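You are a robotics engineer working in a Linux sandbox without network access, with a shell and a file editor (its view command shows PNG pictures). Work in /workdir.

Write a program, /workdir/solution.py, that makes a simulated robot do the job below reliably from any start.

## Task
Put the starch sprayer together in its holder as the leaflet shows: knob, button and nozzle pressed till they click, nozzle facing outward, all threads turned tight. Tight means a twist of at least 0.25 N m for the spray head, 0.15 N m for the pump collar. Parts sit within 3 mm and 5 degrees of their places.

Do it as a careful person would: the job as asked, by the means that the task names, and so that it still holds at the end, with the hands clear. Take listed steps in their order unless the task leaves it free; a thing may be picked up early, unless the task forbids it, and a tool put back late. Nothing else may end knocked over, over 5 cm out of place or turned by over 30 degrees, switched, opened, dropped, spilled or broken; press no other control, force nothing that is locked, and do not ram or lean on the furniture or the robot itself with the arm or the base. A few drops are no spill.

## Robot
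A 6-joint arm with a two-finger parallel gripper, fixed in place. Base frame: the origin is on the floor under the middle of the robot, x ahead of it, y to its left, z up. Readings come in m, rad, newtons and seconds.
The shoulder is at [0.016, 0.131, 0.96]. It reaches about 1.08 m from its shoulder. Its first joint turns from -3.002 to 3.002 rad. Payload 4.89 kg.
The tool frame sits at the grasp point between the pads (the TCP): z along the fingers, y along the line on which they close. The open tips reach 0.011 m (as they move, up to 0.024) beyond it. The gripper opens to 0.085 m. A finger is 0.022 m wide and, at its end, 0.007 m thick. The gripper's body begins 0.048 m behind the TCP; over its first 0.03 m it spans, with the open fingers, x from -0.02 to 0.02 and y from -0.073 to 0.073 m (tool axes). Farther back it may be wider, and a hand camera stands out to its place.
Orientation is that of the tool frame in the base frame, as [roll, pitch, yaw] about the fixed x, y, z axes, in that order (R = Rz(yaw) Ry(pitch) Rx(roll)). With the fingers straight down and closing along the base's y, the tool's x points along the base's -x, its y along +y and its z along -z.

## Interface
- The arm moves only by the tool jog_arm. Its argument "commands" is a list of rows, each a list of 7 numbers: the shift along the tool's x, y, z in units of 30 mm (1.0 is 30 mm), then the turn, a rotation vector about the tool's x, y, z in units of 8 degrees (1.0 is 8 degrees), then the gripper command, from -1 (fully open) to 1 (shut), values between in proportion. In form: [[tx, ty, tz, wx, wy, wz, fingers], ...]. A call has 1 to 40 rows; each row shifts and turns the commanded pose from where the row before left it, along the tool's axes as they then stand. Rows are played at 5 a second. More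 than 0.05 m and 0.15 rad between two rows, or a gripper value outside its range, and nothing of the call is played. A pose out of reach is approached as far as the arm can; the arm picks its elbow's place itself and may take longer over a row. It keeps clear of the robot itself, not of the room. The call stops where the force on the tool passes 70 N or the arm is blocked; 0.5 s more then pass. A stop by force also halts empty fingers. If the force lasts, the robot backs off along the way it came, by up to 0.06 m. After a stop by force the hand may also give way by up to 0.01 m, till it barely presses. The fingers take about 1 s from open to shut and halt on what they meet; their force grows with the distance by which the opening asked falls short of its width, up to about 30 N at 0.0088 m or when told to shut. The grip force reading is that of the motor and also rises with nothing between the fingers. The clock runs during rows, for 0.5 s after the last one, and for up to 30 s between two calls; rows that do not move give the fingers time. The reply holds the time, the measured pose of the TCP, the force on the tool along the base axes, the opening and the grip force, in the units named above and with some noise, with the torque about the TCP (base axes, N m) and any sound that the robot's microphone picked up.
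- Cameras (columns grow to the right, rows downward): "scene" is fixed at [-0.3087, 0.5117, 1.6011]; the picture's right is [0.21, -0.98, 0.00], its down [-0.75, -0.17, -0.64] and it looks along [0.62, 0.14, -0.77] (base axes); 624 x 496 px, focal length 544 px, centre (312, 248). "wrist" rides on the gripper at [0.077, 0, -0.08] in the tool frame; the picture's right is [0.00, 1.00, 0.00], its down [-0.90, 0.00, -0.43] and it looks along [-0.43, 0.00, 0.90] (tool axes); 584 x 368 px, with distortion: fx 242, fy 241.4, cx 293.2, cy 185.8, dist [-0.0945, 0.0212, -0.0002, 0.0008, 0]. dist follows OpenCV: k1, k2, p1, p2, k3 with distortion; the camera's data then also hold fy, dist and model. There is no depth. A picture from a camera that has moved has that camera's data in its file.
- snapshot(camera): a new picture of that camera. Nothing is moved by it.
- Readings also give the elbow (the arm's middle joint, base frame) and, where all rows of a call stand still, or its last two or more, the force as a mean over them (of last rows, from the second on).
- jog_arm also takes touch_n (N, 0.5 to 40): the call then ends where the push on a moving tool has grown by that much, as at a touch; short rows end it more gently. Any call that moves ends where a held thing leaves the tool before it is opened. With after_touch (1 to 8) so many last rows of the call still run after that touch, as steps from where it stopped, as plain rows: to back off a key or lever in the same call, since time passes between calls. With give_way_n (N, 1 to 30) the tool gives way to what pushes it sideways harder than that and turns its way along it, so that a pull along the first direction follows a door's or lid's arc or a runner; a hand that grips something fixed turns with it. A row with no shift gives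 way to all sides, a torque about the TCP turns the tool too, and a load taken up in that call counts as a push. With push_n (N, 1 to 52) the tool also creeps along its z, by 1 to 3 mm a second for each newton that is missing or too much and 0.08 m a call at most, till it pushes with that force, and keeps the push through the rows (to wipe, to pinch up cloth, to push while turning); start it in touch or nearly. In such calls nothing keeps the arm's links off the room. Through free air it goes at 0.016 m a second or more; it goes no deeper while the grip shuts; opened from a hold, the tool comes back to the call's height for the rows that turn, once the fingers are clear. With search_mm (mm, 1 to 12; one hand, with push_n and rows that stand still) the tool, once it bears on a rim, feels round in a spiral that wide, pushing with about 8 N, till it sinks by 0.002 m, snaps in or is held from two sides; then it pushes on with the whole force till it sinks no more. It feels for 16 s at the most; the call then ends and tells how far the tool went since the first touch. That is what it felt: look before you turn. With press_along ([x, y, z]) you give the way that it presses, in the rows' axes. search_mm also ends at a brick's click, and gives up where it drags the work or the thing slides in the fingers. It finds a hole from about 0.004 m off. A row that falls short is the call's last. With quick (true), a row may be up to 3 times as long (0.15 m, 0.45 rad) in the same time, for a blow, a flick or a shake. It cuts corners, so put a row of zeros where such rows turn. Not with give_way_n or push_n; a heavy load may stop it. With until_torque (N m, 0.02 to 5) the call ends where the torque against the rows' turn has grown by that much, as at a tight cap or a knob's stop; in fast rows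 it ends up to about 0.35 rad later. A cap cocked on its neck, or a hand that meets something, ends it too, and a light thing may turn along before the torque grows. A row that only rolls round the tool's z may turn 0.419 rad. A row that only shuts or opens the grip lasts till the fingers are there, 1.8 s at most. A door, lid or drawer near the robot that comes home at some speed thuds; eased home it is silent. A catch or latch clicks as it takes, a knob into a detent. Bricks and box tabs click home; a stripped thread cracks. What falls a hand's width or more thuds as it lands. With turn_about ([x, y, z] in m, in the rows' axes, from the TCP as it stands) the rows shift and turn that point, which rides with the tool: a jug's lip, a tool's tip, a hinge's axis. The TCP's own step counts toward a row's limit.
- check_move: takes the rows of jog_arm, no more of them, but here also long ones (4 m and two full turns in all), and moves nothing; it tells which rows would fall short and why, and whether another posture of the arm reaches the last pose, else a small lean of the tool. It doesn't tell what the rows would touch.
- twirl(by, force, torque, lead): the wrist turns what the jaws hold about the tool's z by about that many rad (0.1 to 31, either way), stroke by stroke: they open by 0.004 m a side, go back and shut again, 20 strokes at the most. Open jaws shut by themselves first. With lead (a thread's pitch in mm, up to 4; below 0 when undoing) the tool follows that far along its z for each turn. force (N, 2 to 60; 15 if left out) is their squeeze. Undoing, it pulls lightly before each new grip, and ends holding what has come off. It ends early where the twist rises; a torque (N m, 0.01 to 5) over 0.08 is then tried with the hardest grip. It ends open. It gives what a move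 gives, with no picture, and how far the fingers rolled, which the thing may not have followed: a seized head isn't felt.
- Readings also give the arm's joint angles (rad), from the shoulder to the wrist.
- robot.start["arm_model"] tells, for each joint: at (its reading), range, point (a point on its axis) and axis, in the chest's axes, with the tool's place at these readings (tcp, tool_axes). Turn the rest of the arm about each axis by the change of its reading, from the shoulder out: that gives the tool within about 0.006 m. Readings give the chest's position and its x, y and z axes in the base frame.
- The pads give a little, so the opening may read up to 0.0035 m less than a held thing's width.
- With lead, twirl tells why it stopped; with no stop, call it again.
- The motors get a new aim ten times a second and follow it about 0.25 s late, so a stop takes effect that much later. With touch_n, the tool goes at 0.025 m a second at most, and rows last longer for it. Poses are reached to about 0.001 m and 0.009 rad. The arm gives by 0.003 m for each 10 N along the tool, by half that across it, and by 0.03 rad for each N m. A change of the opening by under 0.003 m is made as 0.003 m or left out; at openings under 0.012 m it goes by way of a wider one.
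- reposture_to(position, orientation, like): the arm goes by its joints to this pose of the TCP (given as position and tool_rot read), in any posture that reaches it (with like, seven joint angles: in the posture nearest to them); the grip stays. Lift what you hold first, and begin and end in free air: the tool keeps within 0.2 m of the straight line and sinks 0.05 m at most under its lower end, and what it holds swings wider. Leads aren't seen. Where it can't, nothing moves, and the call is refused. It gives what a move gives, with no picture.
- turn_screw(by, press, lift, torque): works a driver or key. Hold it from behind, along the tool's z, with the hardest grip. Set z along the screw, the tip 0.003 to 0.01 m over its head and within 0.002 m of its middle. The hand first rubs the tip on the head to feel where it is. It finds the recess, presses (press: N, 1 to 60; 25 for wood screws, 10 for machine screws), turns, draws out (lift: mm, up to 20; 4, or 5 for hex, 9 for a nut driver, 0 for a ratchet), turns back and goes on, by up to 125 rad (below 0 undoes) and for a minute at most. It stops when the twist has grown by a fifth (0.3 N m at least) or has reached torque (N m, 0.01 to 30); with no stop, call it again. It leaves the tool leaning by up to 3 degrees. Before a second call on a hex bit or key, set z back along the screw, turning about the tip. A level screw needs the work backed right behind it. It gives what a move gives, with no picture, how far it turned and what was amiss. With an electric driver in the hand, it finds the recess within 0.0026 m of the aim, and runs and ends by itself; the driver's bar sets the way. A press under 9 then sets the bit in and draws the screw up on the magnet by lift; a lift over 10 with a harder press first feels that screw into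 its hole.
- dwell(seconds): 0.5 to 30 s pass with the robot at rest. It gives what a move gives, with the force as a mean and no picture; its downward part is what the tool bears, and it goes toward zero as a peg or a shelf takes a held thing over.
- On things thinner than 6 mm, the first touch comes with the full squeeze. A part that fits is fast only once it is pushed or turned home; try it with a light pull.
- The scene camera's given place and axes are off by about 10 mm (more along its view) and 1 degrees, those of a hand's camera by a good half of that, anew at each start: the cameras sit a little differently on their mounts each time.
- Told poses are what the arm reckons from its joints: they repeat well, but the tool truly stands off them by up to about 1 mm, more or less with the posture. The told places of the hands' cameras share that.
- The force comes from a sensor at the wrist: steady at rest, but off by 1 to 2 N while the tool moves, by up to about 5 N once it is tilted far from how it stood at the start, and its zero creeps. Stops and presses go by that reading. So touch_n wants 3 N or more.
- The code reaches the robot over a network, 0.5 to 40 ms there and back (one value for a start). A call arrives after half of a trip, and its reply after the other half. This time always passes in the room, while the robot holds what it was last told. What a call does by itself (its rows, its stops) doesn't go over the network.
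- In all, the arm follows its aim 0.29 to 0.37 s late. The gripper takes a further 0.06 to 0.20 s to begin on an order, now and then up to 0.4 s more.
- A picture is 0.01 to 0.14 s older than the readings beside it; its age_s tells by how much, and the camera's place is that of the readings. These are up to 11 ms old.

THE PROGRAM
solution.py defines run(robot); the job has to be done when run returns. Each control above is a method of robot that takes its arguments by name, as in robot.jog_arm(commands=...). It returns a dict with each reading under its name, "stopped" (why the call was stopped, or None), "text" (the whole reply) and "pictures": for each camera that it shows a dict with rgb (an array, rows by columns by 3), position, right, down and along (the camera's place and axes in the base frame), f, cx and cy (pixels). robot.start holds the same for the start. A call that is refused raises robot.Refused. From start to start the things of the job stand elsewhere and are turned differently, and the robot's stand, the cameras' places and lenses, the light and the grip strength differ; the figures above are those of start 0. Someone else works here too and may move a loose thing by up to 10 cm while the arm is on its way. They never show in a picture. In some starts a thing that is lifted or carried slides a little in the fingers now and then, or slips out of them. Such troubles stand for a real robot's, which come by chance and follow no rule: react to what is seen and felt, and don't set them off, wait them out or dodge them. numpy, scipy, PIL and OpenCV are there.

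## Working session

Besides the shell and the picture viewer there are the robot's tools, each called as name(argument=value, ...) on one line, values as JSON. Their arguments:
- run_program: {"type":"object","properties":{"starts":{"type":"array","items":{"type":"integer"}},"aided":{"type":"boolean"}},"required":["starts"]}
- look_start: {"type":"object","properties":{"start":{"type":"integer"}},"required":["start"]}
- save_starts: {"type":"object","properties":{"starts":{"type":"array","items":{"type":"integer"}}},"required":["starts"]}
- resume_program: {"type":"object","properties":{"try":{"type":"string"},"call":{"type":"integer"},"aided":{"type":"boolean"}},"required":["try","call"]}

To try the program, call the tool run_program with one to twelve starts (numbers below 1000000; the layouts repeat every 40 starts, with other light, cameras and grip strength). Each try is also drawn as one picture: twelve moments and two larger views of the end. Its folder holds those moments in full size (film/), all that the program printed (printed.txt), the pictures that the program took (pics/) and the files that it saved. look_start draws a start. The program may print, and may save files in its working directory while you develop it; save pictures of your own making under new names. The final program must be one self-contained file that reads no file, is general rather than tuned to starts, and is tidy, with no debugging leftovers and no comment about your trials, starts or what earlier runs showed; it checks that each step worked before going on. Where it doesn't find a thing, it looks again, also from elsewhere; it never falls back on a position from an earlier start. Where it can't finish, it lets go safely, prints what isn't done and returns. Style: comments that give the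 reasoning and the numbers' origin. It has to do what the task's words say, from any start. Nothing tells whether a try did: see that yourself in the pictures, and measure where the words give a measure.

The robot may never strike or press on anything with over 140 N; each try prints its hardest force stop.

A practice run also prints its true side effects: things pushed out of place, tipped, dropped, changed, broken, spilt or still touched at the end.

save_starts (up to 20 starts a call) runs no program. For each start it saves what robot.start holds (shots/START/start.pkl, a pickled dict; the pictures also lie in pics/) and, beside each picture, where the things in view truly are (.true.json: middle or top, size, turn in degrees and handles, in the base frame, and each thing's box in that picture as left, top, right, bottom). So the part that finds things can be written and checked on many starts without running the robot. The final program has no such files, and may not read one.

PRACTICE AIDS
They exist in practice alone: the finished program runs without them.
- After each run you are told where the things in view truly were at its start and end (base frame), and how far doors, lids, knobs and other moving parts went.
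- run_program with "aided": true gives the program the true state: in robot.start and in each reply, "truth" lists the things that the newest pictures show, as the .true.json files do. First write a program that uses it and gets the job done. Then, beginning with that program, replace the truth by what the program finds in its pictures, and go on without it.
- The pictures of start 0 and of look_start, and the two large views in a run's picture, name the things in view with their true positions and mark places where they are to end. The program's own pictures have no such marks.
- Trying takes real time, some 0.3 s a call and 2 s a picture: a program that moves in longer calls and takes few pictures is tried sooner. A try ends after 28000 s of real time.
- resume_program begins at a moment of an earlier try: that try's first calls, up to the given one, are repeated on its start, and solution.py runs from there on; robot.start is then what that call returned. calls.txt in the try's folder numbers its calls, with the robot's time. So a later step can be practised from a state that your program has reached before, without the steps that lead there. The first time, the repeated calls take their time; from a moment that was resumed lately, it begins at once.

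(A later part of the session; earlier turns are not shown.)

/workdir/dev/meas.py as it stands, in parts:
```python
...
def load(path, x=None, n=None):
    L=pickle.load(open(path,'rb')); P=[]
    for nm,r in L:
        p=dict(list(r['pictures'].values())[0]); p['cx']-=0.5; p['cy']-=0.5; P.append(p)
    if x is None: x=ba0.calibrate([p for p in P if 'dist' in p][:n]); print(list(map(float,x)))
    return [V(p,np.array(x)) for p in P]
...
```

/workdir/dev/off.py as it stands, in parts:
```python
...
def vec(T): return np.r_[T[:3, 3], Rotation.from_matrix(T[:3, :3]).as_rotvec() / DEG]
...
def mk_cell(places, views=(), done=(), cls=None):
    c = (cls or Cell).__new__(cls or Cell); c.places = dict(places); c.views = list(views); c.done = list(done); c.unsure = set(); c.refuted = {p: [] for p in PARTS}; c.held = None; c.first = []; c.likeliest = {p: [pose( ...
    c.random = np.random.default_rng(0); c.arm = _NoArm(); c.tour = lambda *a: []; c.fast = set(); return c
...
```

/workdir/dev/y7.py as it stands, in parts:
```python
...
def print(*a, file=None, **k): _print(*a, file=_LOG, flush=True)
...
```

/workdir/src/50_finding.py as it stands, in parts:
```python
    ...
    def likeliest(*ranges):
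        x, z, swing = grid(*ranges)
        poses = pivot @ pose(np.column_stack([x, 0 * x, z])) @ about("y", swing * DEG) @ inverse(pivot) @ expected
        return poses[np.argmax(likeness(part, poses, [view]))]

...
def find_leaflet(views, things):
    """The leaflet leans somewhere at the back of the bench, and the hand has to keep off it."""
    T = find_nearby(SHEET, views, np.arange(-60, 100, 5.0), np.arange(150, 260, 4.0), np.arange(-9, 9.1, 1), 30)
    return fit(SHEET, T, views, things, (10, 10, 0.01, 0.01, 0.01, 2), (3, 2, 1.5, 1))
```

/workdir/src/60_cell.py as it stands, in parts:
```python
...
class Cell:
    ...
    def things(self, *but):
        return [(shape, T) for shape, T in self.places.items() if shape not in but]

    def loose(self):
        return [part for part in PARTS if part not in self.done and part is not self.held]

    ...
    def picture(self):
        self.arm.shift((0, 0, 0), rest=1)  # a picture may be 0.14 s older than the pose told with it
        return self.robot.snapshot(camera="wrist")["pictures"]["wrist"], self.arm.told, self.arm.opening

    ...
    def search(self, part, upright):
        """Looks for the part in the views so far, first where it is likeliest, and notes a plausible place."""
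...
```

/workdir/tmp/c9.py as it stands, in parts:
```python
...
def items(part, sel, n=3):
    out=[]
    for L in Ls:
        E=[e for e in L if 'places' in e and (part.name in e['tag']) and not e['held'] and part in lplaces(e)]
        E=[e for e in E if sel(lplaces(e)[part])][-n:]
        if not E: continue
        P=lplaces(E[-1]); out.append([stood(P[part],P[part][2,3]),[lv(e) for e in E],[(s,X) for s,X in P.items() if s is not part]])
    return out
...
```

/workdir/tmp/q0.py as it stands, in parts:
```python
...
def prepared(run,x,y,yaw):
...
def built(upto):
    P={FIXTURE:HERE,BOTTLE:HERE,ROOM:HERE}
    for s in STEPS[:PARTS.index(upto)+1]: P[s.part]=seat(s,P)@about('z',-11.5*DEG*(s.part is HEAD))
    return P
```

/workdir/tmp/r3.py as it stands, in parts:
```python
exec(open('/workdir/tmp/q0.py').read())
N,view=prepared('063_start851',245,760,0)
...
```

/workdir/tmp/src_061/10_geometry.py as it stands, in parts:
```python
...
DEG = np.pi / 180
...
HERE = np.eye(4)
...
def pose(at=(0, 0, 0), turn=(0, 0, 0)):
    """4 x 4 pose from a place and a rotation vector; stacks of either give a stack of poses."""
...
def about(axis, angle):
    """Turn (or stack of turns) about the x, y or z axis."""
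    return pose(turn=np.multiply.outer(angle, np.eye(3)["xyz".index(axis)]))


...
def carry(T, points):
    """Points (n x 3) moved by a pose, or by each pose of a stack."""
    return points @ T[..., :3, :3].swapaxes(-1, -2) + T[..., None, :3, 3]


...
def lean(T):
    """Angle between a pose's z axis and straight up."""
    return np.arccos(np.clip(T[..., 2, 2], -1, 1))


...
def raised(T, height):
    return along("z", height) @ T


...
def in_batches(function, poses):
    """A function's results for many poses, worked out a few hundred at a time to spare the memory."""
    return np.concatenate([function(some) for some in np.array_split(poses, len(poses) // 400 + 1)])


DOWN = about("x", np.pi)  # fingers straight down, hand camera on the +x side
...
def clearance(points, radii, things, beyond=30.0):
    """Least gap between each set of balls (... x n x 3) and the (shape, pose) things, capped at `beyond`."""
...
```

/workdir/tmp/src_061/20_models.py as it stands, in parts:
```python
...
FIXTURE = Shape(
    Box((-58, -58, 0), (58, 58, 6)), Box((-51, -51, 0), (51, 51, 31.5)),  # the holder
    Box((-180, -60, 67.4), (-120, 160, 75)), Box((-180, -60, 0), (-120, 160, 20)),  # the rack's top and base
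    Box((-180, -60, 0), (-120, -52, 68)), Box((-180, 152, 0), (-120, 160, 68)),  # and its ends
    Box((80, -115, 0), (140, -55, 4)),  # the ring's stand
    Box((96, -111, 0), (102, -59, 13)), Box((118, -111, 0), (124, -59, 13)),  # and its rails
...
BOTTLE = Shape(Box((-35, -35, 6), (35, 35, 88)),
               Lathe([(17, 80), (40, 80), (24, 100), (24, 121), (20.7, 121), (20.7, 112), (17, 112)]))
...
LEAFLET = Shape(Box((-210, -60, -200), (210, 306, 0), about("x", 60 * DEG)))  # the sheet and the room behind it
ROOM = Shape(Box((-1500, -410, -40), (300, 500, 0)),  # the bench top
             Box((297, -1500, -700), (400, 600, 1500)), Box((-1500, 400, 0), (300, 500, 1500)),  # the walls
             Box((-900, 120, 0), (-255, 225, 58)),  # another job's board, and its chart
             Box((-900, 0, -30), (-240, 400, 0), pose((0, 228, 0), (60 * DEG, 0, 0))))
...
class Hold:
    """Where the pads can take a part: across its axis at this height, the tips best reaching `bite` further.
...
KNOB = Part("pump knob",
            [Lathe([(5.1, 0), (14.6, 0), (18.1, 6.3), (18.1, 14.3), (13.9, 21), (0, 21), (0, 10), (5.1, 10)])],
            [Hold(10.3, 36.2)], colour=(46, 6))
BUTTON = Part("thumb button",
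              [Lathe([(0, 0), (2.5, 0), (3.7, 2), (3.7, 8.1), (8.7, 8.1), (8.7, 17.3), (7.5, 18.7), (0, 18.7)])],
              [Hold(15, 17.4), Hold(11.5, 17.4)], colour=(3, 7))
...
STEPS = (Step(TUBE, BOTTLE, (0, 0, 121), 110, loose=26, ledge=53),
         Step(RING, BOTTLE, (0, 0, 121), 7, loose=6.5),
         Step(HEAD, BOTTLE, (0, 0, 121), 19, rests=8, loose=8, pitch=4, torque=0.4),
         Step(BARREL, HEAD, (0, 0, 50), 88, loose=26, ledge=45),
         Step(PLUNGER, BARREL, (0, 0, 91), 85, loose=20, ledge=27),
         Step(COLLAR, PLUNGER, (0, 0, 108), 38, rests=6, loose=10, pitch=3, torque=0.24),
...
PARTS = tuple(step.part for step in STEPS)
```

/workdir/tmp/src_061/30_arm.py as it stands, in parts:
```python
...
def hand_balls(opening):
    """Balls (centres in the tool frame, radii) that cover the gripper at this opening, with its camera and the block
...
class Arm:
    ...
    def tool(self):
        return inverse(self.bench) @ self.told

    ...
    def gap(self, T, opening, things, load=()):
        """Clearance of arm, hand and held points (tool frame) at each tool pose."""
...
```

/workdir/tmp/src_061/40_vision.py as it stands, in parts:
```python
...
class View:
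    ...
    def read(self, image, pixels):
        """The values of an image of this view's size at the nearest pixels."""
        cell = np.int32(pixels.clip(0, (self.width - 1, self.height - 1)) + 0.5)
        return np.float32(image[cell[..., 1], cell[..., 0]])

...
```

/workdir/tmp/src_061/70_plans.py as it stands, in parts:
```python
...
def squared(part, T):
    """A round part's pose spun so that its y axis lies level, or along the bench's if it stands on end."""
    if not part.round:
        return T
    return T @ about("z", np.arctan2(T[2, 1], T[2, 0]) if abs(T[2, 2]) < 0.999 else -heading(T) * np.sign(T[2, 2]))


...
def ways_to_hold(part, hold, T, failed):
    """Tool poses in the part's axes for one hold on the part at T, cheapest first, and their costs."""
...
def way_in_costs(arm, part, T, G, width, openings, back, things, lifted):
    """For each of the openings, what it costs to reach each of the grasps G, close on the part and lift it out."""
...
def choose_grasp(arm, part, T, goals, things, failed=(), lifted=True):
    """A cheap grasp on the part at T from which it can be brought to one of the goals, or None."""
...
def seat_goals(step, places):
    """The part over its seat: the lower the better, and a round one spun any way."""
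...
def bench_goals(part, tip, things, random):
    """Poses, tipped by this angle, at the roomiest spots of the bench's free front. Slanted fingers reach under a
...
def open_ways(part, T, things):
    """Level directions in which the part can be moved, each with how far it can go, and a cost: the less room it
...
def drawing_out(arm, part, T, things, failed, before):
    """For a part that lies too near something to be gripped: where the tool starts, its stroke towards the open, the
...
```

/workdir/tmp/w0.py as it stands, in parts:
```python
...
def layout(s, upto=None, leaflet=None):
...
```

View /workdir/runs/063_start861/film.png

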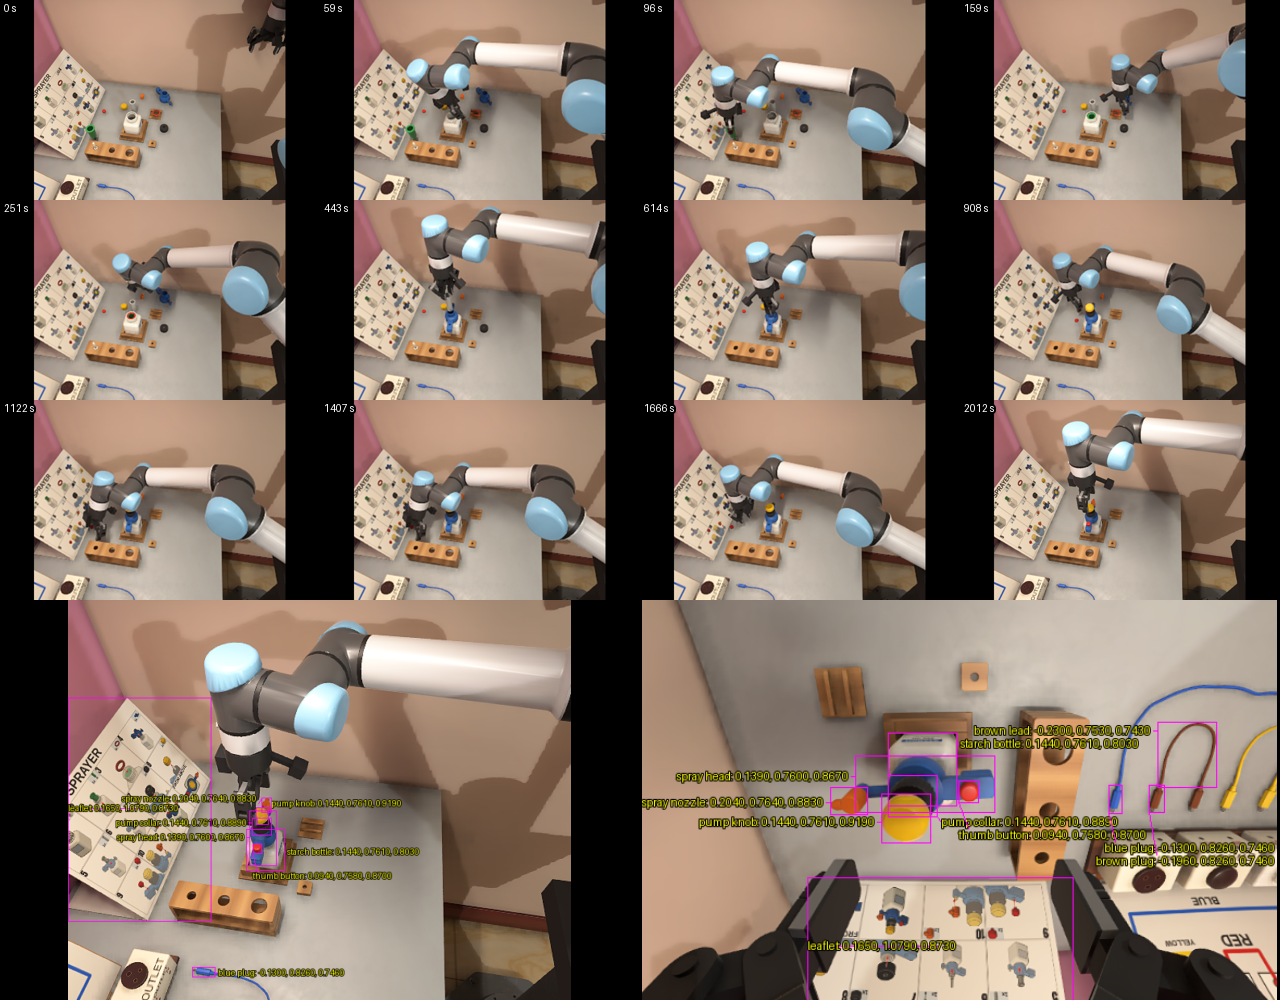

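```bash
cd /workdir && cat > tmp/r4.py <<'EOF'
exec(open('/workdir/tmp/q0.py').read())
N,view=prepared('063_start861',145,760,0)
calls=[l.split() for l in open('runs/063_start861/calls.txt')]
snaps=[float(c[1]) for c in calls if c[3]=='snapshot']; print(len(snaps),len(N))
t=dict(zip(N[1:],snaps)); print([(n,int(t[n])) for n in N[1:] if 850<t[n]<1750])
sel=[n for n in N[1:] if 1080<t[n]<1200][:8]
ims=[cv2.putText(view(n).raw[:,:,::-1].copy(),str(n),(5,20),0,.7,(0,255,0),2) for n in sel]
while len(ims)%2: ims.append(ims[0]*0)
cv2.imwrite('tmp/r4.png',np.vstack([np.hstack(ims[k:k+2]) for k in range(0,len(ims),2)]))
EOF
python tmp/r4.py; cat src/70_plans.py
```

```text
123 124
[(473, 863), (480, 873), (483, 877), (486, 882), (489, 885), (492, 891), (495, 894), (503, 908), (509, 921), (514, 931), (520, 948), (533, 970), (536, 973), (539, 978), (542, 980), (545, 986), (548, 989), (553, 999), (559, 1012), (566, 1026), (575, 1070), (582, 1085), (588, 1122), (595, 1139), (604, 1190), (611, 1210), (617, 1248), (624, 1262), (632, 1308), (640, 1322), (648, 1367), (654, 1376), (660, 1413), (667, 1427), (675, 1470), (682, 1485), (687, 1521), (693, 1534), (702, 1578), (708, 1591), (713, 1628), (720, 1641), (729, 1679), (741, 1698), (752, 1713), (757, 1721), (762, 1731)]


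# ---------------------------------------------------------------- choosing how to take a part and put it down
# Costs have no unit: 1 is about as unwelcome as a 30 degree tilt of the hand, or 4 mm of room instead of plenty.

LIFT = 60  # with the way back along the fingers, enough to draw the plunger out of the rack


@dataclass
class Grasp:
    tool: np.ndarray  # the tool's pose in the part's axes
    width: float
    opening: float  # of the jaws on the way in
    back: float  # the length of that way, along the fingers
    cost: float


@dataclass
class Goals:
    """Poses in which a part may be let go, what each costs, and from how high it has to be lowered there."""
    poses: np.ndarray
    costs: np.ndarray
    lowered: float


def squared(part, T):
    """A round part's pose spun so that its y axis lies level, or along the bench's if it stands on end."""
    if not part.round:
        return T
    return T @ about("z", np.arctan2(T[2, 1], T[2, 0]) if abs(T[2, 2]) < 0.999 else -heading(T) * np.sign(T[2, 2]))


def hole_round(part, T):
    """The hole of the rack in which a long part at T stands, if any."""
    for hole in RACK_HOLES:
        middle = (inverse(T) @ hole.at)[:3, 3]
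        if part.long and lean(T) < 30 * DEG and length(middle[:2]) < 12 and 3 < middle[2] < part.high[2]:
            return hole
    return None


def tried(tools, failed):
    """How often each tool pose, or one much like it, has come to nothing. What has failed is tried otherwise."""
    return sum((length((tools - tool)[:, :3, 3]) < 8) & (angle_between(tools, tool) < 25 * DEG) for tool in failed)


def ways_to_hold(part, hold, T, failed):
    """Tool poses in the part's axes for one hold on the part at T, cheapest first, and their costs."""
    side, tilt, bite, aside, flip = grid(np.arange(0, 360, 10) * DEG, np.arange(-180, 180, 10) * DEG,
                                         (3, 5, 8, 12), (0, -4, 4, -7, 7, -9, 9), (0, np.pi) if hold.shift else (0,))
    contact = about("z", side) @ pose((0, hold.shift, hold.height))
    G = (contact @ DOWN @ about("y", tilt) @ along("x", aside) @ along("z", bite - tip_reach(hold.width))
         @ about("z", flip))
    # Best is a grip from straight above, with level jaws, centred on the pads and near the part's middle.
    slant, slope = lean(T @ G @ DOWN), np.abs((T @ G)[:, 2, 1])
    lever = length(((T @ contact)[:, :3, 3] - carry(T, part.middle[None]))[:, :2])
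    costs = (np.abs(tilt) / (45 * DEG) + (np.abs(tilt) > DEG) + (slant / (35 * DEG)) ** 2 + 6 * slope
             + np.abs(bite - hold.bite) / 4 + np.abs(aside) / 3 + lever / 25 + 0.5 * part.holds.index(hold))
    costs += 3 * tried(T @ G, failed)
    fine = (slant < 72 * DEG) & (slope < 0.4)
    if hold.shift:  # the inner pad bridges the ring only with both its corners in
        fine &= (aside == 0) & (bite * np.cos(tilt) - 11 * np.abs(np.sin(tilt)) > 2)
    order = [k for k in np.argsort(costs, kind="stable") if fine[k]]
    return G[order], costs[order]


def strain(arm, tools):
    """The cost of a wrist near the end of its roll, which is at 3.05 rad."""
    return 2 * ramp(np.abs(arm.joints(tools)[..., 5]), 2.6, 3)


def workable(up):
    """Whether, with "up" lying like this in the tool's axes, the fingers neither point up nor close from below."""
    return (up[..., 2] < 0.1) & (np.abs(up[..., 1]) < 0.4)


def placing(arm, grip, width, goals, things):
    """The cheapest way to bring a part, held at `grip` in the tool frame, to one of the goals:
    its cost, the tool's pose there and the opening that lets go. None if there is none."""
    tools = goals.poses @ inverse(grip)
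    slant = lean(tools @ DOWN)
    costs = goals.costs + (slant / (45 * DEG)) ** 2 + strain(arm, tools)
    costs += 0.15 * np.abs(arm.joints(tools) - arm.joints(arm.tool)).sum(1)
    costs[~workable(tools[:, 2, :3])] = np.inf
    opening = width + 7  # the pads give 3.5 mm, and as much again frees the part
    # Tool poses, the jaws' opening there, the least room that will do, and how much more room is worth.
    checks = [(tools, width, 0.3, 0), (tools, opening, 0.3, 1), (raised(tools, goals.lowered / 2), width, 2, 1),
              (raised(tools, goals.lowered), width, 4, 1), (tools @ along("z", -30), opening, 4, 1)]
    for poses, jaws, least, weight in checks:
        left = np.flatnonzero(costs < np.inf)
        if not len(left):
            return None
        gaps = in_batches(partial(arm.gap, opening=jaws, things=things), poses[left])
        costs[left] += np.where(gaps > least, weight * 2 / (np.abs(gaps) + 1), np.inf)
    chosen = np.argmin(costs)
    return (costs[chosen], tools[chosen], opening) if costs[chosen] < np.inf else None


def way_in_costs(arm, part, T, G, width, openings, back, things, lifted):
    """For each of the openings, what it costs to reach each of the grasps G, close on the part and lift it out."""
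    centres, radii = hand_balls(width)
    fine = clearance(carry(G, centres), radii, [(part, HERE)]) > -1.3  # only the pads' give may overlap the part
    if not part.round:  # a pad that meets a spout or handle turns the part
        fine &= clearance(carry(G, centres), radii, [(Shape(*part.solids[1:]), HERE)]) > 1.5
    fine[fine] = arm.gap(T @ G[fine], width, things) > 1
    stages = ((0, 0), (10, 0), (back, 0), (back, 30), (back, LIFT))  # back along the fingers, then up
    tools = np.array([raised(T @ G[fine] @ along("z", -out), up) for out, up in stages])
    load = clearance(carry(tools @ inverse(G[fine]), part.skin), 0, things)
    free = (load.min(0) > load[0].clip(max=0) - 1.5) | (not lifted)  # it may touch whatever it stands on or in
    gaps = np.zeros((len(openings), len(G)))
    fine[fine] = free
    for k, opening in enumerate(openings):
        gaps[k, fine] = arm.gap(tools[:, free], opening, things + [(part, T)]).min(0)
    return np.where(gaps > 1, 4 / gaps.clip(min=1) + strain(arm, T @ G), np.inf)


def choose_grasp(arm, part, T, goals, things, failed=(), lifted=True):
    """A cheap grasp on the part at T from which it can be brought to one of the goals, or None."""
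    chosen, enough, ends = None, np.inf, {}
    ups = np.unique(goals.poses[:, 2, :3].round(3), axis=0)
    for back, hold in ((back, hold) for back in (25, 80) for hold in part.holds):  # the long way is for under things
        if chosen and chosen.back < back:
            break
        G, costs = ways_to_hold(part, hold, T, failed)
        fits = workable(ups @ G[:, :3, :3]).any(1)
        G, costs = G[fits], costs[fits]
        for first in range(0, len(G), 72):
            if costs[first] > enough:
                break
            batch, openings = slice(first, first + 72), hold.width + np.array([18, 11, 6])
            options = costs[batch] + way_in_costs(arm, part, T, G[batch], hold.width, openings, back, things, lifted)
            for k in np.argsort(options.min(0))[:12]:
                cost, tool = options[:, k].min(), G[first + k]
                if cost > (chosen.cost if chosen else 1e9):
                    break
                key = np.round(inverse(tool)[:3, 2 * part.round:] + 0.001, 1).tobytes()  # a round part's spin is free
                if key not in ends:
                    ends[key] = placing(arm, inverse(tool), hold.width, goals, things)
                end = ends[key]
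                if end and (not chosen or cost + end[0] < chosen.cost):
                    chosen = Grasp(tool, hold.width, openings[np.argmin(options[:, k])], back, cost + end[0])
                    enough = costs[first + k] + 0.4 * (chosen.cost - costs[first + k])  # others will hardly do better
    return chosen


def seat(step, places):
    """Where the step's part belongs. The head's thread is tight 11.5 degrees beyond two turns, so it starts that
    much round and ends with its spout as the leaflet shows. The nozzle points the same way, outward."""
    x, y, z = carry(places[step.onto], np.array([step.mouth]))[0]
    turn = {HEAD: 11.5 * DEG, NOZZLE: heading(places[step.onto])}.get(step.part, 0)
    return pose((x, y, z - step.depth), turn * UP)


def seat_goals(step, places):
    """The part over its seat: the lower the better, and a round one spun any way."""
    lowest = 0 if step.clicks else step.rests
    height, spin = grid(np.linspace(lowest, step.loose, 14 if step.loose > lowest else 1),
                        np.arange(0, 360, 15) * DEG if step.part.round else [0])
    return Goals(raised(seat(step, places), height) @ about("z", spin), (0.6 if step.clicks else 0.2) * height,
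                 step.depth + 15)


def bench_goals(part, tip, things, random):
    """Poses, tipped by this angle, at the roomiest spots of the bench's free front. Slanted fingers reach under a
    small part, so one that won't topple may be let go a little over the bench. Which way a lying part points is left
    to chance: most ways allow the next grip, but put down as it lay it would be no better off."""
    spots = np.column_stack(grid(np.arange(-160, 161, 20.0), np.arange(-290, -129, 20.0), [20]))
    room = clearance(spots[:, None], 0, [(shape, T) for shape, T in things if shape is not ROOM], 130)
    spots = spots[peaks(room - length(spots - (0, -220, 20)) / 10 + 50, spots, 90, 2)]
    turn, spin = grid(np.arange(0, 360, 20) * DEG, np.arange(0, 360, 10) * DEG if np.sin(tip) > 0.01 else [0])
    poses = (pose(spots)[:, None] @ about("z", turn) @ about("y", tip) @ about("z", spin) @ pose(-part.middle))
    poses = poses.reshape(-1, 4, 4)
    poses = raised(poses, -carry(poses, part.skin)[..., 2].min(1))
    height = carry(poses, part.middle[None])[:, 0, 2]
    falls = np.array([0.0] if tip == 0 and part in (TUBE, BARREL, PLUNGER, BUTTON) else [0, 3, 6, 10, 14])
    costs = (height - height.min()) / 4 + falls[:, None] / 3  # the lower it lies, the surer it stays
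    costs += 1.5 * length(poses[:, :3, 2] - about("z", random.uniform(0, 2 * np.pi))[:3, 0]) * np.sin(tip)
    return Goals(raised(poses, falls[:, None]).reshape(-1, 4, 4), costs.ravel(), 30)


def open_ways(part, T, things):
    """Level directions in which the part can be moved, each with how far it can go, and a cost: the less room it
    leads to for a hand over the part, the more."""
    ways = about("z", np.arange(0, 360, 15) * DEG)[:, :3, 0]
    walls = [(BOUNDS if shape is ROOM else shape, at) for shape, at in things]
    shifts = np.multiply.outer(np.arange(10, 115, 15.0), ways)[:, :, None]
    body = carry(T, part.flesh)
    free = np.cumprod(clearance(body + shifts, 0, walls) > min(0, clearance(body, 0, walls) - 1), 0)
    column = carry(T, part.middle[None]) + np.outer((0, 50, 100), UP)  # up to the head's handle
    rooms = free * clearance(column + shifts, 0, walls, 70)
    gains = rooms.max(0) >= min(70, clearance(column, 0, walls, 70) + 10)  # along a wall it only gets into a corner
    room = gains * rooms.sum(0)
    return [(ways[k], 15 * free[:, k].sum(), 12 * (1 - room[k] / room.max()))
            for k in peaks(room - 0.3 * room.max(), ways, 0.2, 8)]


def fingertips(turns, opening):
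    """The corners of one finger's end, or of both when shut, from the TCP for each of the tool's orientations."""
    across = (opening / 2 if opening else -7, opening / 2 + 7)
    return carry(turns, np.column_stack(grid((-11, 11), across, [tip_reach(opening)])))


def from_behind(part, T, way, opening):
    """Tool poses with a fingertip low down behind the part, the longest strokes that are of use, and costs."""
    behind, aside, bearing, tilt, spin = grid((4, 12), (0, -8, 8, -14, 14), np.arange(0, 360, 30) * DEG,
                                              np.r_[0, 5, 10:61:10] * DEG, np.arange(0, 360, 15) * DEG)
    turns = about("z", bearing) @ about("y", tilt) @ about("z", spin) @ DOWN
    tips, skin, middle = fingertips(turns, opening), carry(T, part.skin), carry(T, part.middle[None])[0]
    places = middle - tips.mean(1) + np.outer(aside, np.cross(UP, way))
    places += np.outer((skin @ way).min() - behind - (tips @ way).max(1) - places @ way, way)
    places[:, 2] = 0.6 * middle[2] + 0.4 * skin[:, 2].min() - tips[..., 2].min(1)  # under its middle, lest it jam
    corner = np.diff(np.sort(tips @ way)[:, -2:])[:, 0]  # a corner that leads lets the part slip off
    return pose(places) @ turns, behind + 70, tilt / (20 * DEG) + np.abs(aside) / 4 + behind / 5 + corner / 4


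def on_its_back(part, T, way, opening):
    """Tool poses with the fingertips on top of the part, the longest strokes that roll it along, and costs."""
    middle = carry(T, part.middle[None])[0]
    body = middle + np.column_stack(grid(np.arange(-20, 21.0), np.arange(-20, 21.0), np.arange(0, 56.0)))
    body = body[part.distance(carry(inverse(T), body)) < 0.3]
    back = body[np.argmax(body[:, 2] - 0.3 * length((body - middle)[:, :2]))]
    # A rolling part goes half as fast as the tips, so they start as far behind its back as they can.
    behind, aslant, tilt, spin = grid((4, 8, 12, 18), np.arange(-45, 46, 15) * DEG, np.arange(0, 51, 10) * DEG,
                                      np.arange(0, 360, 15) * DEG)
    turns = about("z", np.arctan2(way[1], way[0]) + aslant) @ about("y", tilt) @ about("z", spin) @ DOWN
    tips = fingertips(turns, opening)
    places = back - tips.mean(1)
    places += np.outer(back @ way - behind - (tips @ way).min(1) - places @ way, way)
    places[:, 2] = back[2] - tips[..., 2].min(1)
    costs = tilt / (15 * DEG) + np.abs(aslant) / (20 * DEG) + np.abs(np.sin(2 * spin))
    # The tips have no better hold on it than the bench has, so this does little unless the part can roll that way.
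    rolls = part.round * abs(T[:3, 2] @ np.cross(way, UP))
    return pose(places) @ turns, 2 * behind + 6, costs + 16 - 12 * rolls ** 2


def way_to(tool):
    """The stops on the way in to a tight place, from outside along the fingers, to 8 mm over the tool's pose."""
    return [raised(tool, 8) @ along("z", -back) for back in (90, 60, 30, 0)]


def drawing_out(arm, part, T, things, failed, before):
    """For a part that lies too near something to be gripped: where the tool starts, its stroke towards the open, the
    jaws' opening, and whether they are to bear on the part. None if the hand has no room even for that.
    It is loath to undo the stroke `before`, lest the part be pushed to and fro."""
    if carry(T, part.skin)[:, 2].max() > 90:  # on or in the bottle, it would drag that along; or it stands tall
        return None
    chosen, enough = None, np.inf
    # One finger of the open hand reaches 42 mm farther under something than the shut ones do.
    manners = ((from_behind, WIDEST), (from_behind, 0), (on_its_back, 0))
    for (way, run, cost), (manner, opening) in product(open_ways(part, T, things), manners):
        tools, strokes, costs = manner(part, T, way, opening)
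        strokes = strokes.clip(max=run + 10.0)
        costs += cost + strain(arm, tools) + 3 * tried(tools, failed) + 7 * (way @ before < 0) - strokes / 10
        gaps = np.full(len(tools), np.inf)

        def room(poses, obstacles):
            """The hand's clearance at those of the poses that are still in the running."""
            left, found = (gaps > 1.5) & (costs < enough), np.zeros(len(tools))
            if left.any():
                found[left] = in_batches(partial(arm.gap, opening=opening, things=obstacles), poses[left])
            return found

        stops = way_to(tools)
        for poses in [tools, *stops, *(raised(stops[0], height) for height in (30, 60, 90, 120))]:
            gaps = np.minimum(gaps, room(poses, things + [(part, T)] * (manner is from_behind)))
        along_way = [pose(np.outer(strokes.clip(max=far), way)) @ tools for far in range(10, 91, 10)]
        free = np.cumprod([np.minimum(room(at, things), room(raised(at, 8), things)) > 1.5 for at in along_way], 0)
        reach = np.minimum(strokes, 10 * free.sum(0))
        costs = np.where(free[1], costs + (strokes - reach) / 10 + 6 / gaps.clip(min=1), np.inf)
        k = np.argmin(costs)
        if costs[k] < enough:
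            chosen, enough = (tools[k], reach[k] * way, opening, manner is on_its_back), costs[k]
    return chosen
```

View /workdir/tmp/r4.png

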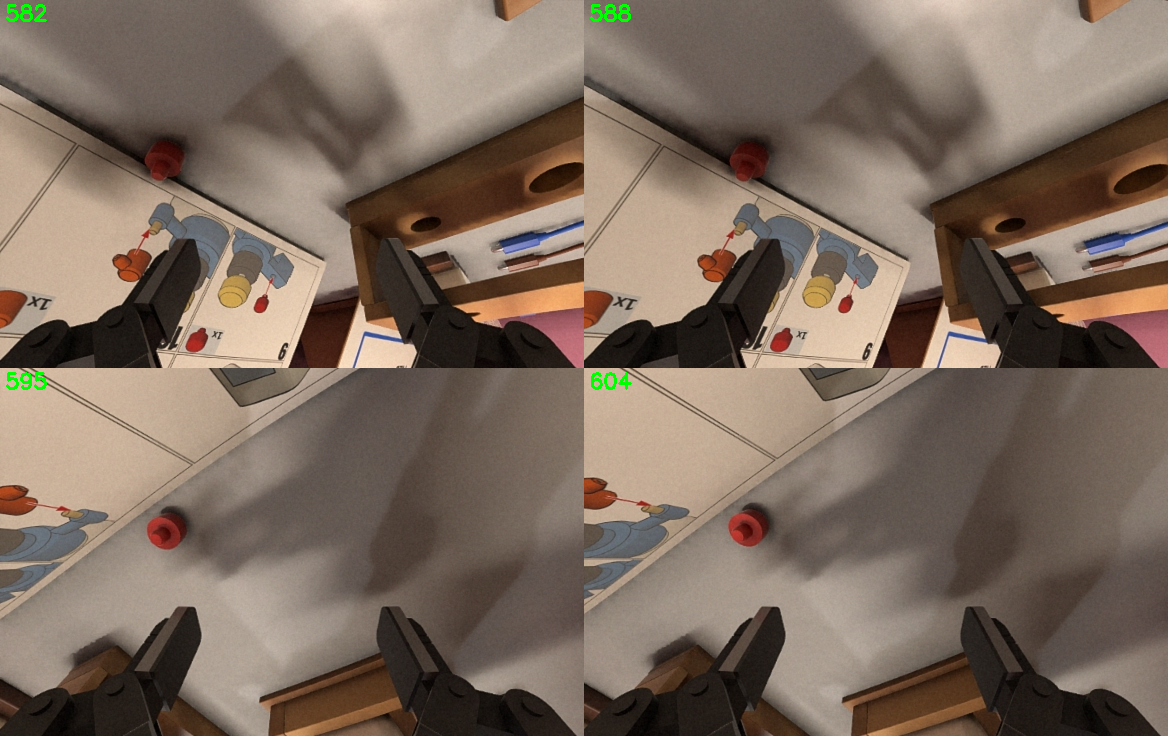

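```bash
cd /workdir && grep -n -B1 -A6 "^LEAFLET\|^SHEET\|^ROOM\|^BOUNDS" src/20_models.py; sed -n 84,88p src/20_models.py; grep -n -A22 "def gap" src/30_arm.py; cat tmp/w6.py | head -30; cat > tmp/r5.py <<'EOF'
exec(open('/workdir/tmp/q0.py').read())
N,view=prepared('063_start861',145,760,0)
bench=pickle.load(open('tmp/cal_063_start861.pkl','rb'))[0]
P={FIXTURE:HERE,BOTTLE:HERE,ROOM:HERE}
V=[view(n) for n in N[2:11]]; P[LEAFLET]=find_leaflet(V,[(FIXTURE,HERE),(BOTTLE,HERE)]); print(vec(P[LEAFLET]))
P.update(built(KNOB)); W=[view(n) for n in (582,595)]
c=mk_cell(P,W,PARTS[:-2]); c.likeliest[BUTTON]=[]; c.search(BUTTON,False); T=c.places[BUTTON]; print(vec(T),lean(T)/DEG, carry(T,BUTTON.middle[None]))
pickle.dump((bench,P[LEAFLET],T),open('tmp/r5.pkl','wb'))
EOF
python tmp/r5.py
```

```text
21-RIM = Shape(Bore(0, 0, 121, 47.8), Bore(0, 0, 121, 40.8))  # the top of the bottle's neck
22:SHEET = Shape(Box((-210, 6.4, -1), (210, 306, 0), about("x", 60 * DEG)))  # the leaflet's face, A3 and leaning back
23:LEAFLET = Shape(Box((-210, -60, -200), (210, 306, 0), about("x", 60 * DEG)))  # the sheet and the room behind it
24:ROOM = Shape(Box((-1500, -410, -40), (300, 500, 0)),  # the bench top
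25-             Box((297, -1500, -700), (400, 600, 1500)), Box((-1500, 400, 0), (300, 500, 1500)),  # the walls
26-             Box((-900, 120, 0), (-255, 225, 58)),  # another job's board, and its chart
27-             Box((-900, 0, -30), (-240, 400, 0), pose((0, 228, 0), (60 * DEG, 0, 0))))
28:BOUNDS = Shape(*ROOM.solids[1:], Box((-1500, -900, 0), (300, -400, 200)))  # of where a part may lie, with the edge
29-
30-
31-@dataclass
32-class Hold:
33-    """Where the pads can take a part: across its axis at this height, the tips best reaching `bite` further.
34-    A part's first hold is for when it stands upright; the others are for when it has fallen."""
            [Hold(10.3, 36.2)], colour=(46, 6))
BUTTON = Part("thumb button",
              [Lathe([(0, 0), (2.5, 0), (3.7, 2), (3.7, 8.1), (8.7, 8.1), (8.7, 17.3), (7.5, 18.7), (0, 18.7)])],
              [Hold(15, 17.4), Hold(11.5, 17.4)], colour=(3, 7))
NOZZLE = Part("spray nozzle",
113:    def gap(self, T, opening, things, load=()):
114-        """Clearance of arm, hand and held points (tool frame) at each tool pose."""
115-        _, fine, links, link_radii = solve_joints(self.bench @ T)
116-        centres, radii = hand_balls(opening)
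117-        low = centres[:, 2] > -30  # the fingers come near most things, the rest seldom
118-        gaps = [clearance(carry(inverse(self.bench), links[fine]), link_radii, things)]
119-        gaps += [clearance(carry(T[fine], centres[some]), radii[some], things) for some in (low, ~low)]
120-        if len(load):
121-            gaps.append(clearance(carry(T[fine], load), 0, things))
122-        least = np.full(fine.shape, OUT_OF_REACH)
123-        least[fine] = np.min(gaps, 0)
124-        return least
125-
126-    def between(self, a, b, step, turn):
127-        """Poses on the straight line from a to b. The tool turns as the joints would, which takes the wrist
128-        the way round that its range allows."""
129-        start, end = self.joints(a), self.joints(b)
130-        turns = tool_turn(np.linspace(start, end, 11))
131-        count = int(max(length((b - a)[:3, 3]) / step, 10 * angle_between(turns[1:], turns[:-1]).max() / turn)) + 1
132-        poses = inverse(self.bench) @ tool_turn(np.linspace(start, end, count + 1))
133-        poses[:, :3, 3] = np.linspace(a[:3, 3], b[:3, 3], count + 1)
134-        return poses[1:]
135-
exec(open('/workdir/tmp/w0.py').read())
def feasible(arm,part,T,things):
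    for hold in part.holds:
        G,costs=ways_to_hold(part,hold,T,[])
        ok=solve_joints(arm.bench@T@G)[1]; G,costs=G[ok],costs[ok]
        if not len(G): continue
        _,_,links,lr=solve_joints(arm.bench@T@G); ok=clearance(carry(inverse(arm.bench),links),lr,things)>1; G,costs=G[ok],costs[ok]
        for first in range(0,len(G),300):
            c=way_in_costs(arm,part,T,G[first:first+300],hold.width,[hold.width+6],25,things,True)[0]
            if c.min()<np.inf: return lean(T@G[first+np.argmin(c+costs[first:first+300])]@DOWN)/DEG
    return None
if __name__=='__main__':
  s=int(sys.argv[1])
  for name in sys.argv[2:]:
    part=[p for p in PARTS if name in p.name][0]; job=layout(s,part); things=[(k,v) for k,v in job.places.items() if k not in job.loose()]
    print('layout',s,name)
    for y in (230,200,170,140,80,0,-120,-240):
        row=[]
        for x in (200,220,240,255,270,278):
            T=pose((x,y,0))
            if clearance(carry(T,part.skin+(0,0,1)),0,things)<0: row.append(' #'); continue
            f=feasible(job.arm,part,T,things); row.append(' X' if f is None else '%2.0f'%f)
        print('%5d'%y,*row,flush=True)
[ 20.91 219.21   0.    -0.    -0.    -0.08]
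[ -15.63  206.57   19.03 -143.6   107.29   -0.75] 179.12038513774155 [[-15.49 206.62   9.68]]
```

```bash
cd /workdir && cat tmp/w0.py | head -30; cat > tmp/r6.py <<'EOF'
exec(open('/workdir/tmp/w0.py').read())
bench,leaf,T=pickle.load(open('tmp/r5.pkl','rb'))
job=layout(21,BUTTON); arm=job.arm; print(vec(arm.bench),vec(bench)); arm.bench=bench
job.places[LEAFLET]=leaf; things=[(k,v) for k,v in job.places.items() if k not in job.loose()]
T=squared(BUTTON,T); print(vec(T))
rnd=np.random.default_rng(0)
for tip in (0,90,180):
    t=time.process_time(); g=choose_grasp(arm,BUTTON,T,bench_goals(BUTTON,tip*DEG,things,rnd),things); print(tip,g and (vec(T@g.tool),g.cost),time.process_time()-t)
for hold in BUTTON.holds:
    G,costs=ways_to_hold(BUTTON,hold,T,[]); print(len(G))
    centres,radii=hand_balls(hold.width)
    a=clearance(carry(G,centres),radii,[(BUTTON,HERE)])>-1.3; print('own',a.sum())
    G,costs=G[a],costs[a]
    for nm,th in [(getattr(s,'name',k),[(s,P)]) for k,(s,P) in enumerate(things)]+[('all',things)]:
        g=in_batches(partial(arm.gap,opening=hold.width,things=th),T@G); print(nm,(g>1).sum(),g.max().round(1),end='; ')
    print()
    G,costs=G[g>1],costs[g>1]
    c=np.concatenate([way_in_costs(arm,BUTTON,T,G[k:k+300],hold.width,[hold.width+6],25,things,True)[0] for k in range(0,len(G),300)]); print('way in',(c<np.inf).sum())
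    for k in np.argsort(costs)[:5]: print(vec(T@G[k]),lean(T@G[k]@DOWN)/DEG,costs[k],c[k])
print(open_ways(BUTTON,T,things))
print(drawing_out(arm,BUTTON,T,things,[],np.zeros(3)))
EOF
python tmp/r6.py
```

```text
exec(open('/workdir/dev/off.py').read())
class R: pass
def layout(s, upto=None, leaflet=None):
    d=pickle.load(open(f'shots/{s}/start.pkl','rb')); tr={'truth':json.load(open(f'shots/{s}/pics/000_scene.true.json'))['things']}
    r=R(); r.start=d; job=Job(r); job.arm.bench=true_bench(tr); job.places.update(true_places(tr,job.arm.bench)); job.arm.told=job.arm.bench@HOME
    job.places[LEAFLET]=leaflet if leaflet is not None else {13:pose((21,177,0)),15:pose((-19,185,0),(0,0,-5.4*DEG))}.get(s,pose((20,219,0)))
    for st in STEPS:
        if upto is None or st.part is upto: break
        job.places[st.part]=seat(st,job.places); job.done.append(st.part)
    return job
[145. 760. 740.   0.   0.   0.] [145.64 760.65 739.09   0.     0.    -0.07]
[ -15.63  206.57   19.03 -179.69    0.     -1.29]
0 None 0.15169093499999997
90 None 10.743968651
180 None 10.640897616999998
15120
own 15120
0 1885 30.0; 1 1302 30.0; 2 0 0.6; 3 849 9.8; dip tube 1679 30.0; sealing ring 1915 30.0; spray head 856 30.0; pump barrel 1118 30.0; pump plunger 1031 30.0; pump collar 1316 30.0; pump knob 1482 30.0; all 0 -1.0; Traceback (most recent call last):
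  File "/workdir/tmp/r6.py", line 18, in <module>
    c=np.concatenate([way_in_costs(arm,BUTTON,T,G[k:k+300],hold.width,[hold.width+6],25,things,True)[0] for k in range(0,len(G),300)]); print('way in',(c<np.inf).sum())
ValueError: need at least one array to concatenate
```

```bash
cd /workdir && sed -i 's/for hold in BUTTON.holds:/for hold in BUTTON.holds[1:]:/; s/^for tip in (0,90,180):/for tip in ():/' tmp/r6.py && cat >> tmp/r6.py <<'EOF'
EOF
python - <<'EOF'
s=open('/workdir/tmp/r6.py').read()
s=s.replace("    G,costs=G[g>1],costs[g>1]\n","    for k in np.argsort(-g)[:4]: print('best',vec(T@G[k]),lean(T@G[k]@DOWN)/DEG,g[k],[round(float(arm.gap((T@G[k])[None],hold.width,[t])[0]),1) for t in things[:4]])\n    if not (g>1).any(): continue\n    G,costs=G[g>1],costs[g>1]\n")
open('/workdir/tmp/r6.py','w').write(s)
EOF
python tmp/r6.py; sed -n 1,75p src/30_arm.py
```

```text
[145. 760. 740.   0.   0.   0.] [145.64 760.65 739.09   0.     0.    -0.07]
[ -15.63  206.57   19.03 -179.69    0.     -1.29]
15120
own 15120
0 1952 30.0; 1 1388 30.0; 2 320 4.1; 3 1323 11.6; dip tube 1777 30.0; sealing ring 1955 30.0; spray head 944 30.0; pump barrel 1193 30.0; pump plunger 1037 30.0; pump collar 1388 30.0; pump knob 1450 30.0; all 0 0.8; 
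best [  -8.49  202.32   28.51 -154.75   41.11   55.19] 39.44309908067561 0.8242796842651501 [30.0, 30.0, 2.5, 0.8]
best [  -8.49  202.32   28.51  -36.32 -136.71  -13.93] 39.44309908067562 0.8242796842651501 [30.0, 30.0, 2.5, 0.8]
best [  -9.84  203.08   29.79 -154.75   41.11   55.19] 39.44309908067561 0.8036241237645925 [30.0, 30.0, 3.8, 0.8]
best [  -9.84  203.08   29.79  -36.32 -136.71  -13.93] 39.44309908067562 0.8036241237645925 [30.0, 30.0, 3.8, 0.8]
[(array([ 0.5 , -0.87,  0.  ]), np.int64(105), np.float64(0.0)), (array([-0.26, -0.97,  0.  ]), np.int64(105), np.float64(0.007487568540495371)), (array([ 0.26, -0.97,  0.  ]), np.int64(105), np.float64(0.010230240489328857)), (array([-0., -1.,  0.]), np.int64(105), np.float64(0.09043872819612675)), (array([-0.5 , -0.87,  0.  ]), np.int64(105), np.float64(0.5111256012880405)), (array([ 0.71, -0.71,  0.  ]), np.int64(105), np.float64(0.7294013009186324)), (array([ 0.87, -0.5 ,  0.  ]), np.int64(105), np.float64(2.796940711797355)), (array([-0.71, -0.71,  0.  ]), np.int64(105), np.float64(2.8215911717013435))]
None


# ---------------------------------------------------------------- the arm

# Link lengths and joint ranges as robot.start["arm_model"] gives them, without its idle third joint.
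SHOULDER = np.array([60.0, 0.0, 960.0])
UPPER, FORE, SIDE, WRIST_SIDE, WRIST, REACH = 425, 392, 134, 127, 100, 242
RANGES = np.array([[-2.967, 2.967], [-1.658, 1.955], [0.035, 2.862], [-1.152, 4.765], [0, np.pi], [-3.054, 3.054]])
# From the robot's description.
STIFFNESS = 2.0  # N for each mm that a press is ordered beyond the touch: the arm gives 0.3 mm a newton, the joints 0.2
WIDEST = 85.0  # the jaws' full opening
SQUEEZE = 9.0  # asked this much under a thing's width, the jaws give their full force
LENS_AT = np.array([77.0, 0.0, -80.0])  # the hand camera in the tool frame
ROW_SHIFT, ROW_TURN, MOST_ROWS = 30.0, 8 * DEG, 40  # jog_arm's units, and the rows that one call takes
FAST_SHIFT, FAST_TURN = 40.0, 0.13  # a row's length in free air, safely under the 50 mm and 0.15 rad allowed
OUT_OF_REACH = -99.0  # stands for the clearance of a pose that the arm can't take


def solve_joints(T):
    """Joint angles for tool poses in the base frame, in the posture that the arm starts in (elbow up, wrist
    outward). Also tells which poses are well within reach, and gives balls that cover the arm's links."""
    x, z = T[..., :3, 0], T[..., :3, 2]
    hub = T[..., :3, 3] - REACH * z
    out = hub - SHOULDER
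    across = SIDE / np.hypot(out[..., 0], out[..., 1])
    base = np.arctan2(out[..., 1], out[..., 0]) - np.arcsin(across.clip(max=1))
    ahead = np.stack([np.cos(base), np.sin(base), base * 0], -1)
    left = np.cross(UP, ahead)
    neck = unit(np.cross(z, left))
    knuckle = hub - WRIST * neck
    wrist = knuckle - WRIST_SIDE * left
    far, high = dot(wrist - SHOULDER, ahead), wrist[..., 2] - SHOULDER[2]
    bend = np.arccos(np.clip((far ** 2 + high ** 2 - UPPER ** 2 - FORE ** 2) / (2 * UPPER * FORE), -1, 1))
    lift = np.arctan2(far, high) - np.arctan2(FORE * np.sin(bend), UPPER + FORE * np.cos(bend))
    pitch = np.arctan2(-neck[..., 2], dot(neck, ahead))
    joints = np.stack([base, lift, bend, lift + bend - pitch, np.arccos(np.clip(dot(z, left), -1, 1)),
                       np.arctan2(dot(np.cross(x, neck), z), -dot(neck, x))], -1)
    spare = np.array([0.1, 0.1, 0.3, 0.1, 0.35, 0.03])  # more where a straight elbow or wrist would lock the arm
    off_axis = across < 0.7  # a wrist near the first joint's axis would swing that joint about
    fine = off_axis & np.all((joints > RANGES[:, 0] + spare) & (joints < RANGES[:, 1] - spare), -1)
    elbow = SHOULDER + UPPER * (np.sin(lift)[..., None] * ahead + np.cos(lift)[..., None] * UP)
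    # The balls' radii are those of the housings, as the scene camera shows them; the wrist's meets the bench at 68 mm.
    balls = [(wrist - 5 * left, 72), (wrist + 45 * left, 70), (elbow + 0.8 * (wrist - elbow), 55),
             (knuckle - 20 * neck, 58), (hub, 52), (hub - 25 * z, 50), (hub + 50 * z, 46),
             (elbow, 72), (elbow + SIDE * left, 72)]
    balls += [(elbow + share * (wrist - elbow), 55) for share in (0.2, 0.4, 0.6)]
    centres, radii = np.stack([b for b, _ in balls], -2), np.array([r for _, r in balls], float)
    # The robot keeps clear of itself as it moves, but not as it opens its jaws. With the fifth joint beyond 2 rad,
    # the open hand can get at the wrist and the forearm.
    folded, (hand, sizes) = fine & (joints[..., 4] > 2), hand_balls(WIDEST)
    apart = length(carry(T[folded], hand)[:, :, None] - centres[folded][:, None, :3]) - sizes[:, None] - radii[:3]
    fine = np.array(fine)
    fine[folded] = apart.min((1, 2)) > 12
    return joints, fine, centres, radii


def tool_turn(joints):
    """The tool's orientation in the base frame at these joint angles."""
    base, lift, bend, wrist, swing, roll = np.moveaxis(joints, -1, 0)
    return (about("z", base) @ about("y", lift + bend - wrist) @ about("x", np.pi / 2 - swing)
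            @ about("y", np.pi) @ about("z", roll))


def tip_reach(opening):
    """How far the fingertips stand beyond the TCP. They swing on 57.5 mm links, from the stated 11 mm to 24 mm."""
    return -33 + np.sqrt(57.5 ** 2 - (opening / 2 - 5.5) ** 2)


def hand_balls(opening):
    """Balls (centres in the tool frame, radii) that cover the gripper at this opening, with its camera and the block
    on its other side, as the scene camera shows them."""
    pad, tip = opening / 2, tip_reach(opening)
    finger = [(x, pad + y, tip, 0) for x in (-11, 0, 11) for y in (0, 7)]
    finger += [(x, pad + 3.7, tip - z, 3.8) for x in (-7.5, 0, 7.5) for z in (3.8, 10, 17, 25, 33)]
    links = [((pad + 10, tip - 33), (pad + 25.5, tip - 51), (-7.5, 7.5), 6.5, 4),
```

```bash
cd /workdir && sed -n 30,42p src/20_models.py; cat > tmp/r7.py <<'EOF'
exec(open('/workdir/tmp/w0.py').read())
bench,leaf,T0=pickle.load(open('tmp/r5.pkl','rb'))
job=layout(21,BUTTON); arm=job.arm; arm.bench=bench
job.places[LEAFLET]=leaf; things=[(k,v) for k,v in job.places.items() if k not in job.loose()]
old=list(BUTTON.holds); step=[s for s in STEPS if s.part is BUTTON][0]
def rest(T): return raised(T,-carry(T,BUTTON.skin)[:,2].min())
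cases=[('861',T0),('free, on head',rest(pose((0,-200,0))@DOWN)),('upright',pose((0,-200,0))),('lying a',rest(pose((0,-200,0))@about('y',90*DEG))),('lying b',rest(pose((0,-200,0),(0,0,2))@about('y',72*DEG))),('lying c',rest(pose((100,-200,0),(0,0,4))@about('y',72*DEG)))]
for nm,T in cases:
    T=squared(BUTTON,T)
    for holds in (old,old+[Hold(4,7.4,3)]):
        BUTTON.holds=holds; rnd=np.random.default_rng(0)
        for tip in (None,0,90,180):
            goals=seat_goals(step,job.places) if tip is None else bench_goals(BUTTON,tip*DEG,things,rnd)
            g=choose_grasp(arm,BUTTON,T,goals,things)
            if g: break
        print(nm,len(holds),tip,g and ('width',g.width,'lean %.0f'%(lean(T@g.tool@DOWN)/DEG),'cost %.1f'%g.cost),flush=True)
EOF
cat > tmp/r8.py <<'EOF'
exec(open('/workdir/dev/off.py').read())
rows=[]
for d in sorted(glob.glob('runs/0*_start*')):
    f=sorted(glob.glob(d+'/pics/*_wrist.png'),key=lambda f:int(os.path.basename(f).split('_')[0]))
    if len(f)>12 and d>'runs/040': rows.append((np.median(cv2.imread(f[2])[:200].max(-1)),d,os.path.exists(d+'/log.pkl')))
rows.sort(); print(rows[:5]); print(rows[-14:])
EOF
(python tmp/r7.py > tmp/a.txt 2>&1 & python tmp/r8.py > tmp/b.txt 2>&1; wait); cat tmp/a.txt tmp/b.txt; cat tmp/n3.py | head -30
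```

```text
@dataclass
class Hold:
    """Where the pads can take a part: across its axis at this height, the tips best reaching `bite` further.
    A part's first hold is for when it stands upright; the others are for when it has fallen."""
    height: float
    width: float
    bite: float = 5
    shift: float = 0  # of the grip's middle from the axis


class Part(Shape):
    """A part in its own axes: the origin under its axis, z up as it is fitted, x along a spout."""
861 2 180 None
861 3 90 ('width', 7.4, 'lean 39', 'cost 17.9')
free, on head 2 90 ('width', 17.4, 'lean 60', 'cost 15.3')
free, on head 3 90 ('width', 7.4, 'lean 30', 'cost 12.8')
upright 2 None ('width', 17.4, 'lean 0', 'cost 1.6')
upright 3 None ('width', 17.4, 'lean 0', 'cost 1.6')
lying a 2 None ('width', 17.4, 'lean 10', 'cost 11.7')
lying a 3 None ('width', 17.4, 'lean 10', 'cost 11.7')
lying b 2 None ('width', 17.4, 'lean 12', 'cost 9.6')
lying b 3 None ('width', 17.4, 'lean 12', 'cost 9.6')
lying c 2 None ('width', 17.4, 'lean 32', 'cost 8.9')
lying c 3 None ('width', 17.4, 'lean 32', 'cost 8.9')
[(np.float64(114.0), 'runs/041_start611', True), (np.float64(127.0), 'runs/059_start931', True), (np.float64(127.0), 'runs/060_start931', True), (np.float64(128.0), 'runs/045_start738', True), (np.float64(128.0), 'runs/046_start738', True)]
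[(np.float64(199.0), 'runs/059_start930', True), (np.float64(200.0), 'runs/049_start765', False), (np.float64(202.5), 'runs/043_start737', False), (np.float64(203.0), 'runs/058_start900', True), (np.float64(204.0), 'runs/063_start860', False), (np.float64(207.0), 'runs/050_start777', False), (np.float64(210.0), 'runs/049_start767', False), (np.float64(212.0), 'runs/059_start937', True), (np.float64(215.0), 'runs/062_start847', False), (np.float64(218.0), 'runs/048_start657', True), (np.float64(219.0), 'runs/056_start785', True), (np.float64(220.0), 'runs/040_start544', True), (np.float64(254.0), 'runs/056_start780', True), (np.float64(255.0), 'runs/063_start851', False)]
exec(open('/workdir/dev/off.py').read())
cases=pickle.load(open('tmp/search.pkl','rb'))
def views(es):
    out=[]
    for e in es:
        e=dict(e,pic=dict(e['pic'],rgb=cv2.imread(e['file'])[:,:,::-1].copy())); out.append(lv(e))
    return out
def scores(part, views, things, spots):
    marks = np.array([view.read(evidence(part, view) * view.open, view.project(spots)) for view in views]); seen=[]
    for view in views:
        behind = view.eye + (spots - view.eye) * view.eye[2] / (view.eye[2] - spots[:, 2:] + 1e-9)
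        seen.append(view.sees(behind if part.colour in ("black", "grey") else spots, things))
    return np.sum(marks * seen, 0) / (np.sum(seen, 0) + 1)
if __name__=='__main__':
  for c in cases[int(sys.argv[1])::2]:
    part=BYNAME[c['part']]; V=views(c['es']); F=views(c['first']); P=lplaces(c); things=[(s,t) for s,t in P.items() if s is not part]
    spots = np.column_stack(grid(np.arange(-450, 297, 5.0), np.arange(-405, 270, 5.0), [5, 13, 25, 40, 82, 95, 125, 160]))
    spots=spots[sum(v.read(evidence(part, v) * v.open, v.project(spots)) for v in V)>0.8]
    now,was=scores(part,V,things,spots),scores(part,F,things,spots)
    res=[]
    for s in (now-0.15,now-was-0.08):
        ks=peaks(s,spots[:,:2],25,12); d=length((spots[ks]-c['true'])[:,:2]) if ks else np.array([]); hit=np.flatnonzero(d<length(part.high-part.low)/2+5)
        res.append((int(hit[0]) if len(hit) else -1, round(float(s[ks[hit[0]]]),2) if len(hit) else 0))
    if res[0][0]!=0 or res[1][0]!=0: print(c['run'],c['n'],c['part'],c['true'].round(),c['tilt'],res)
```

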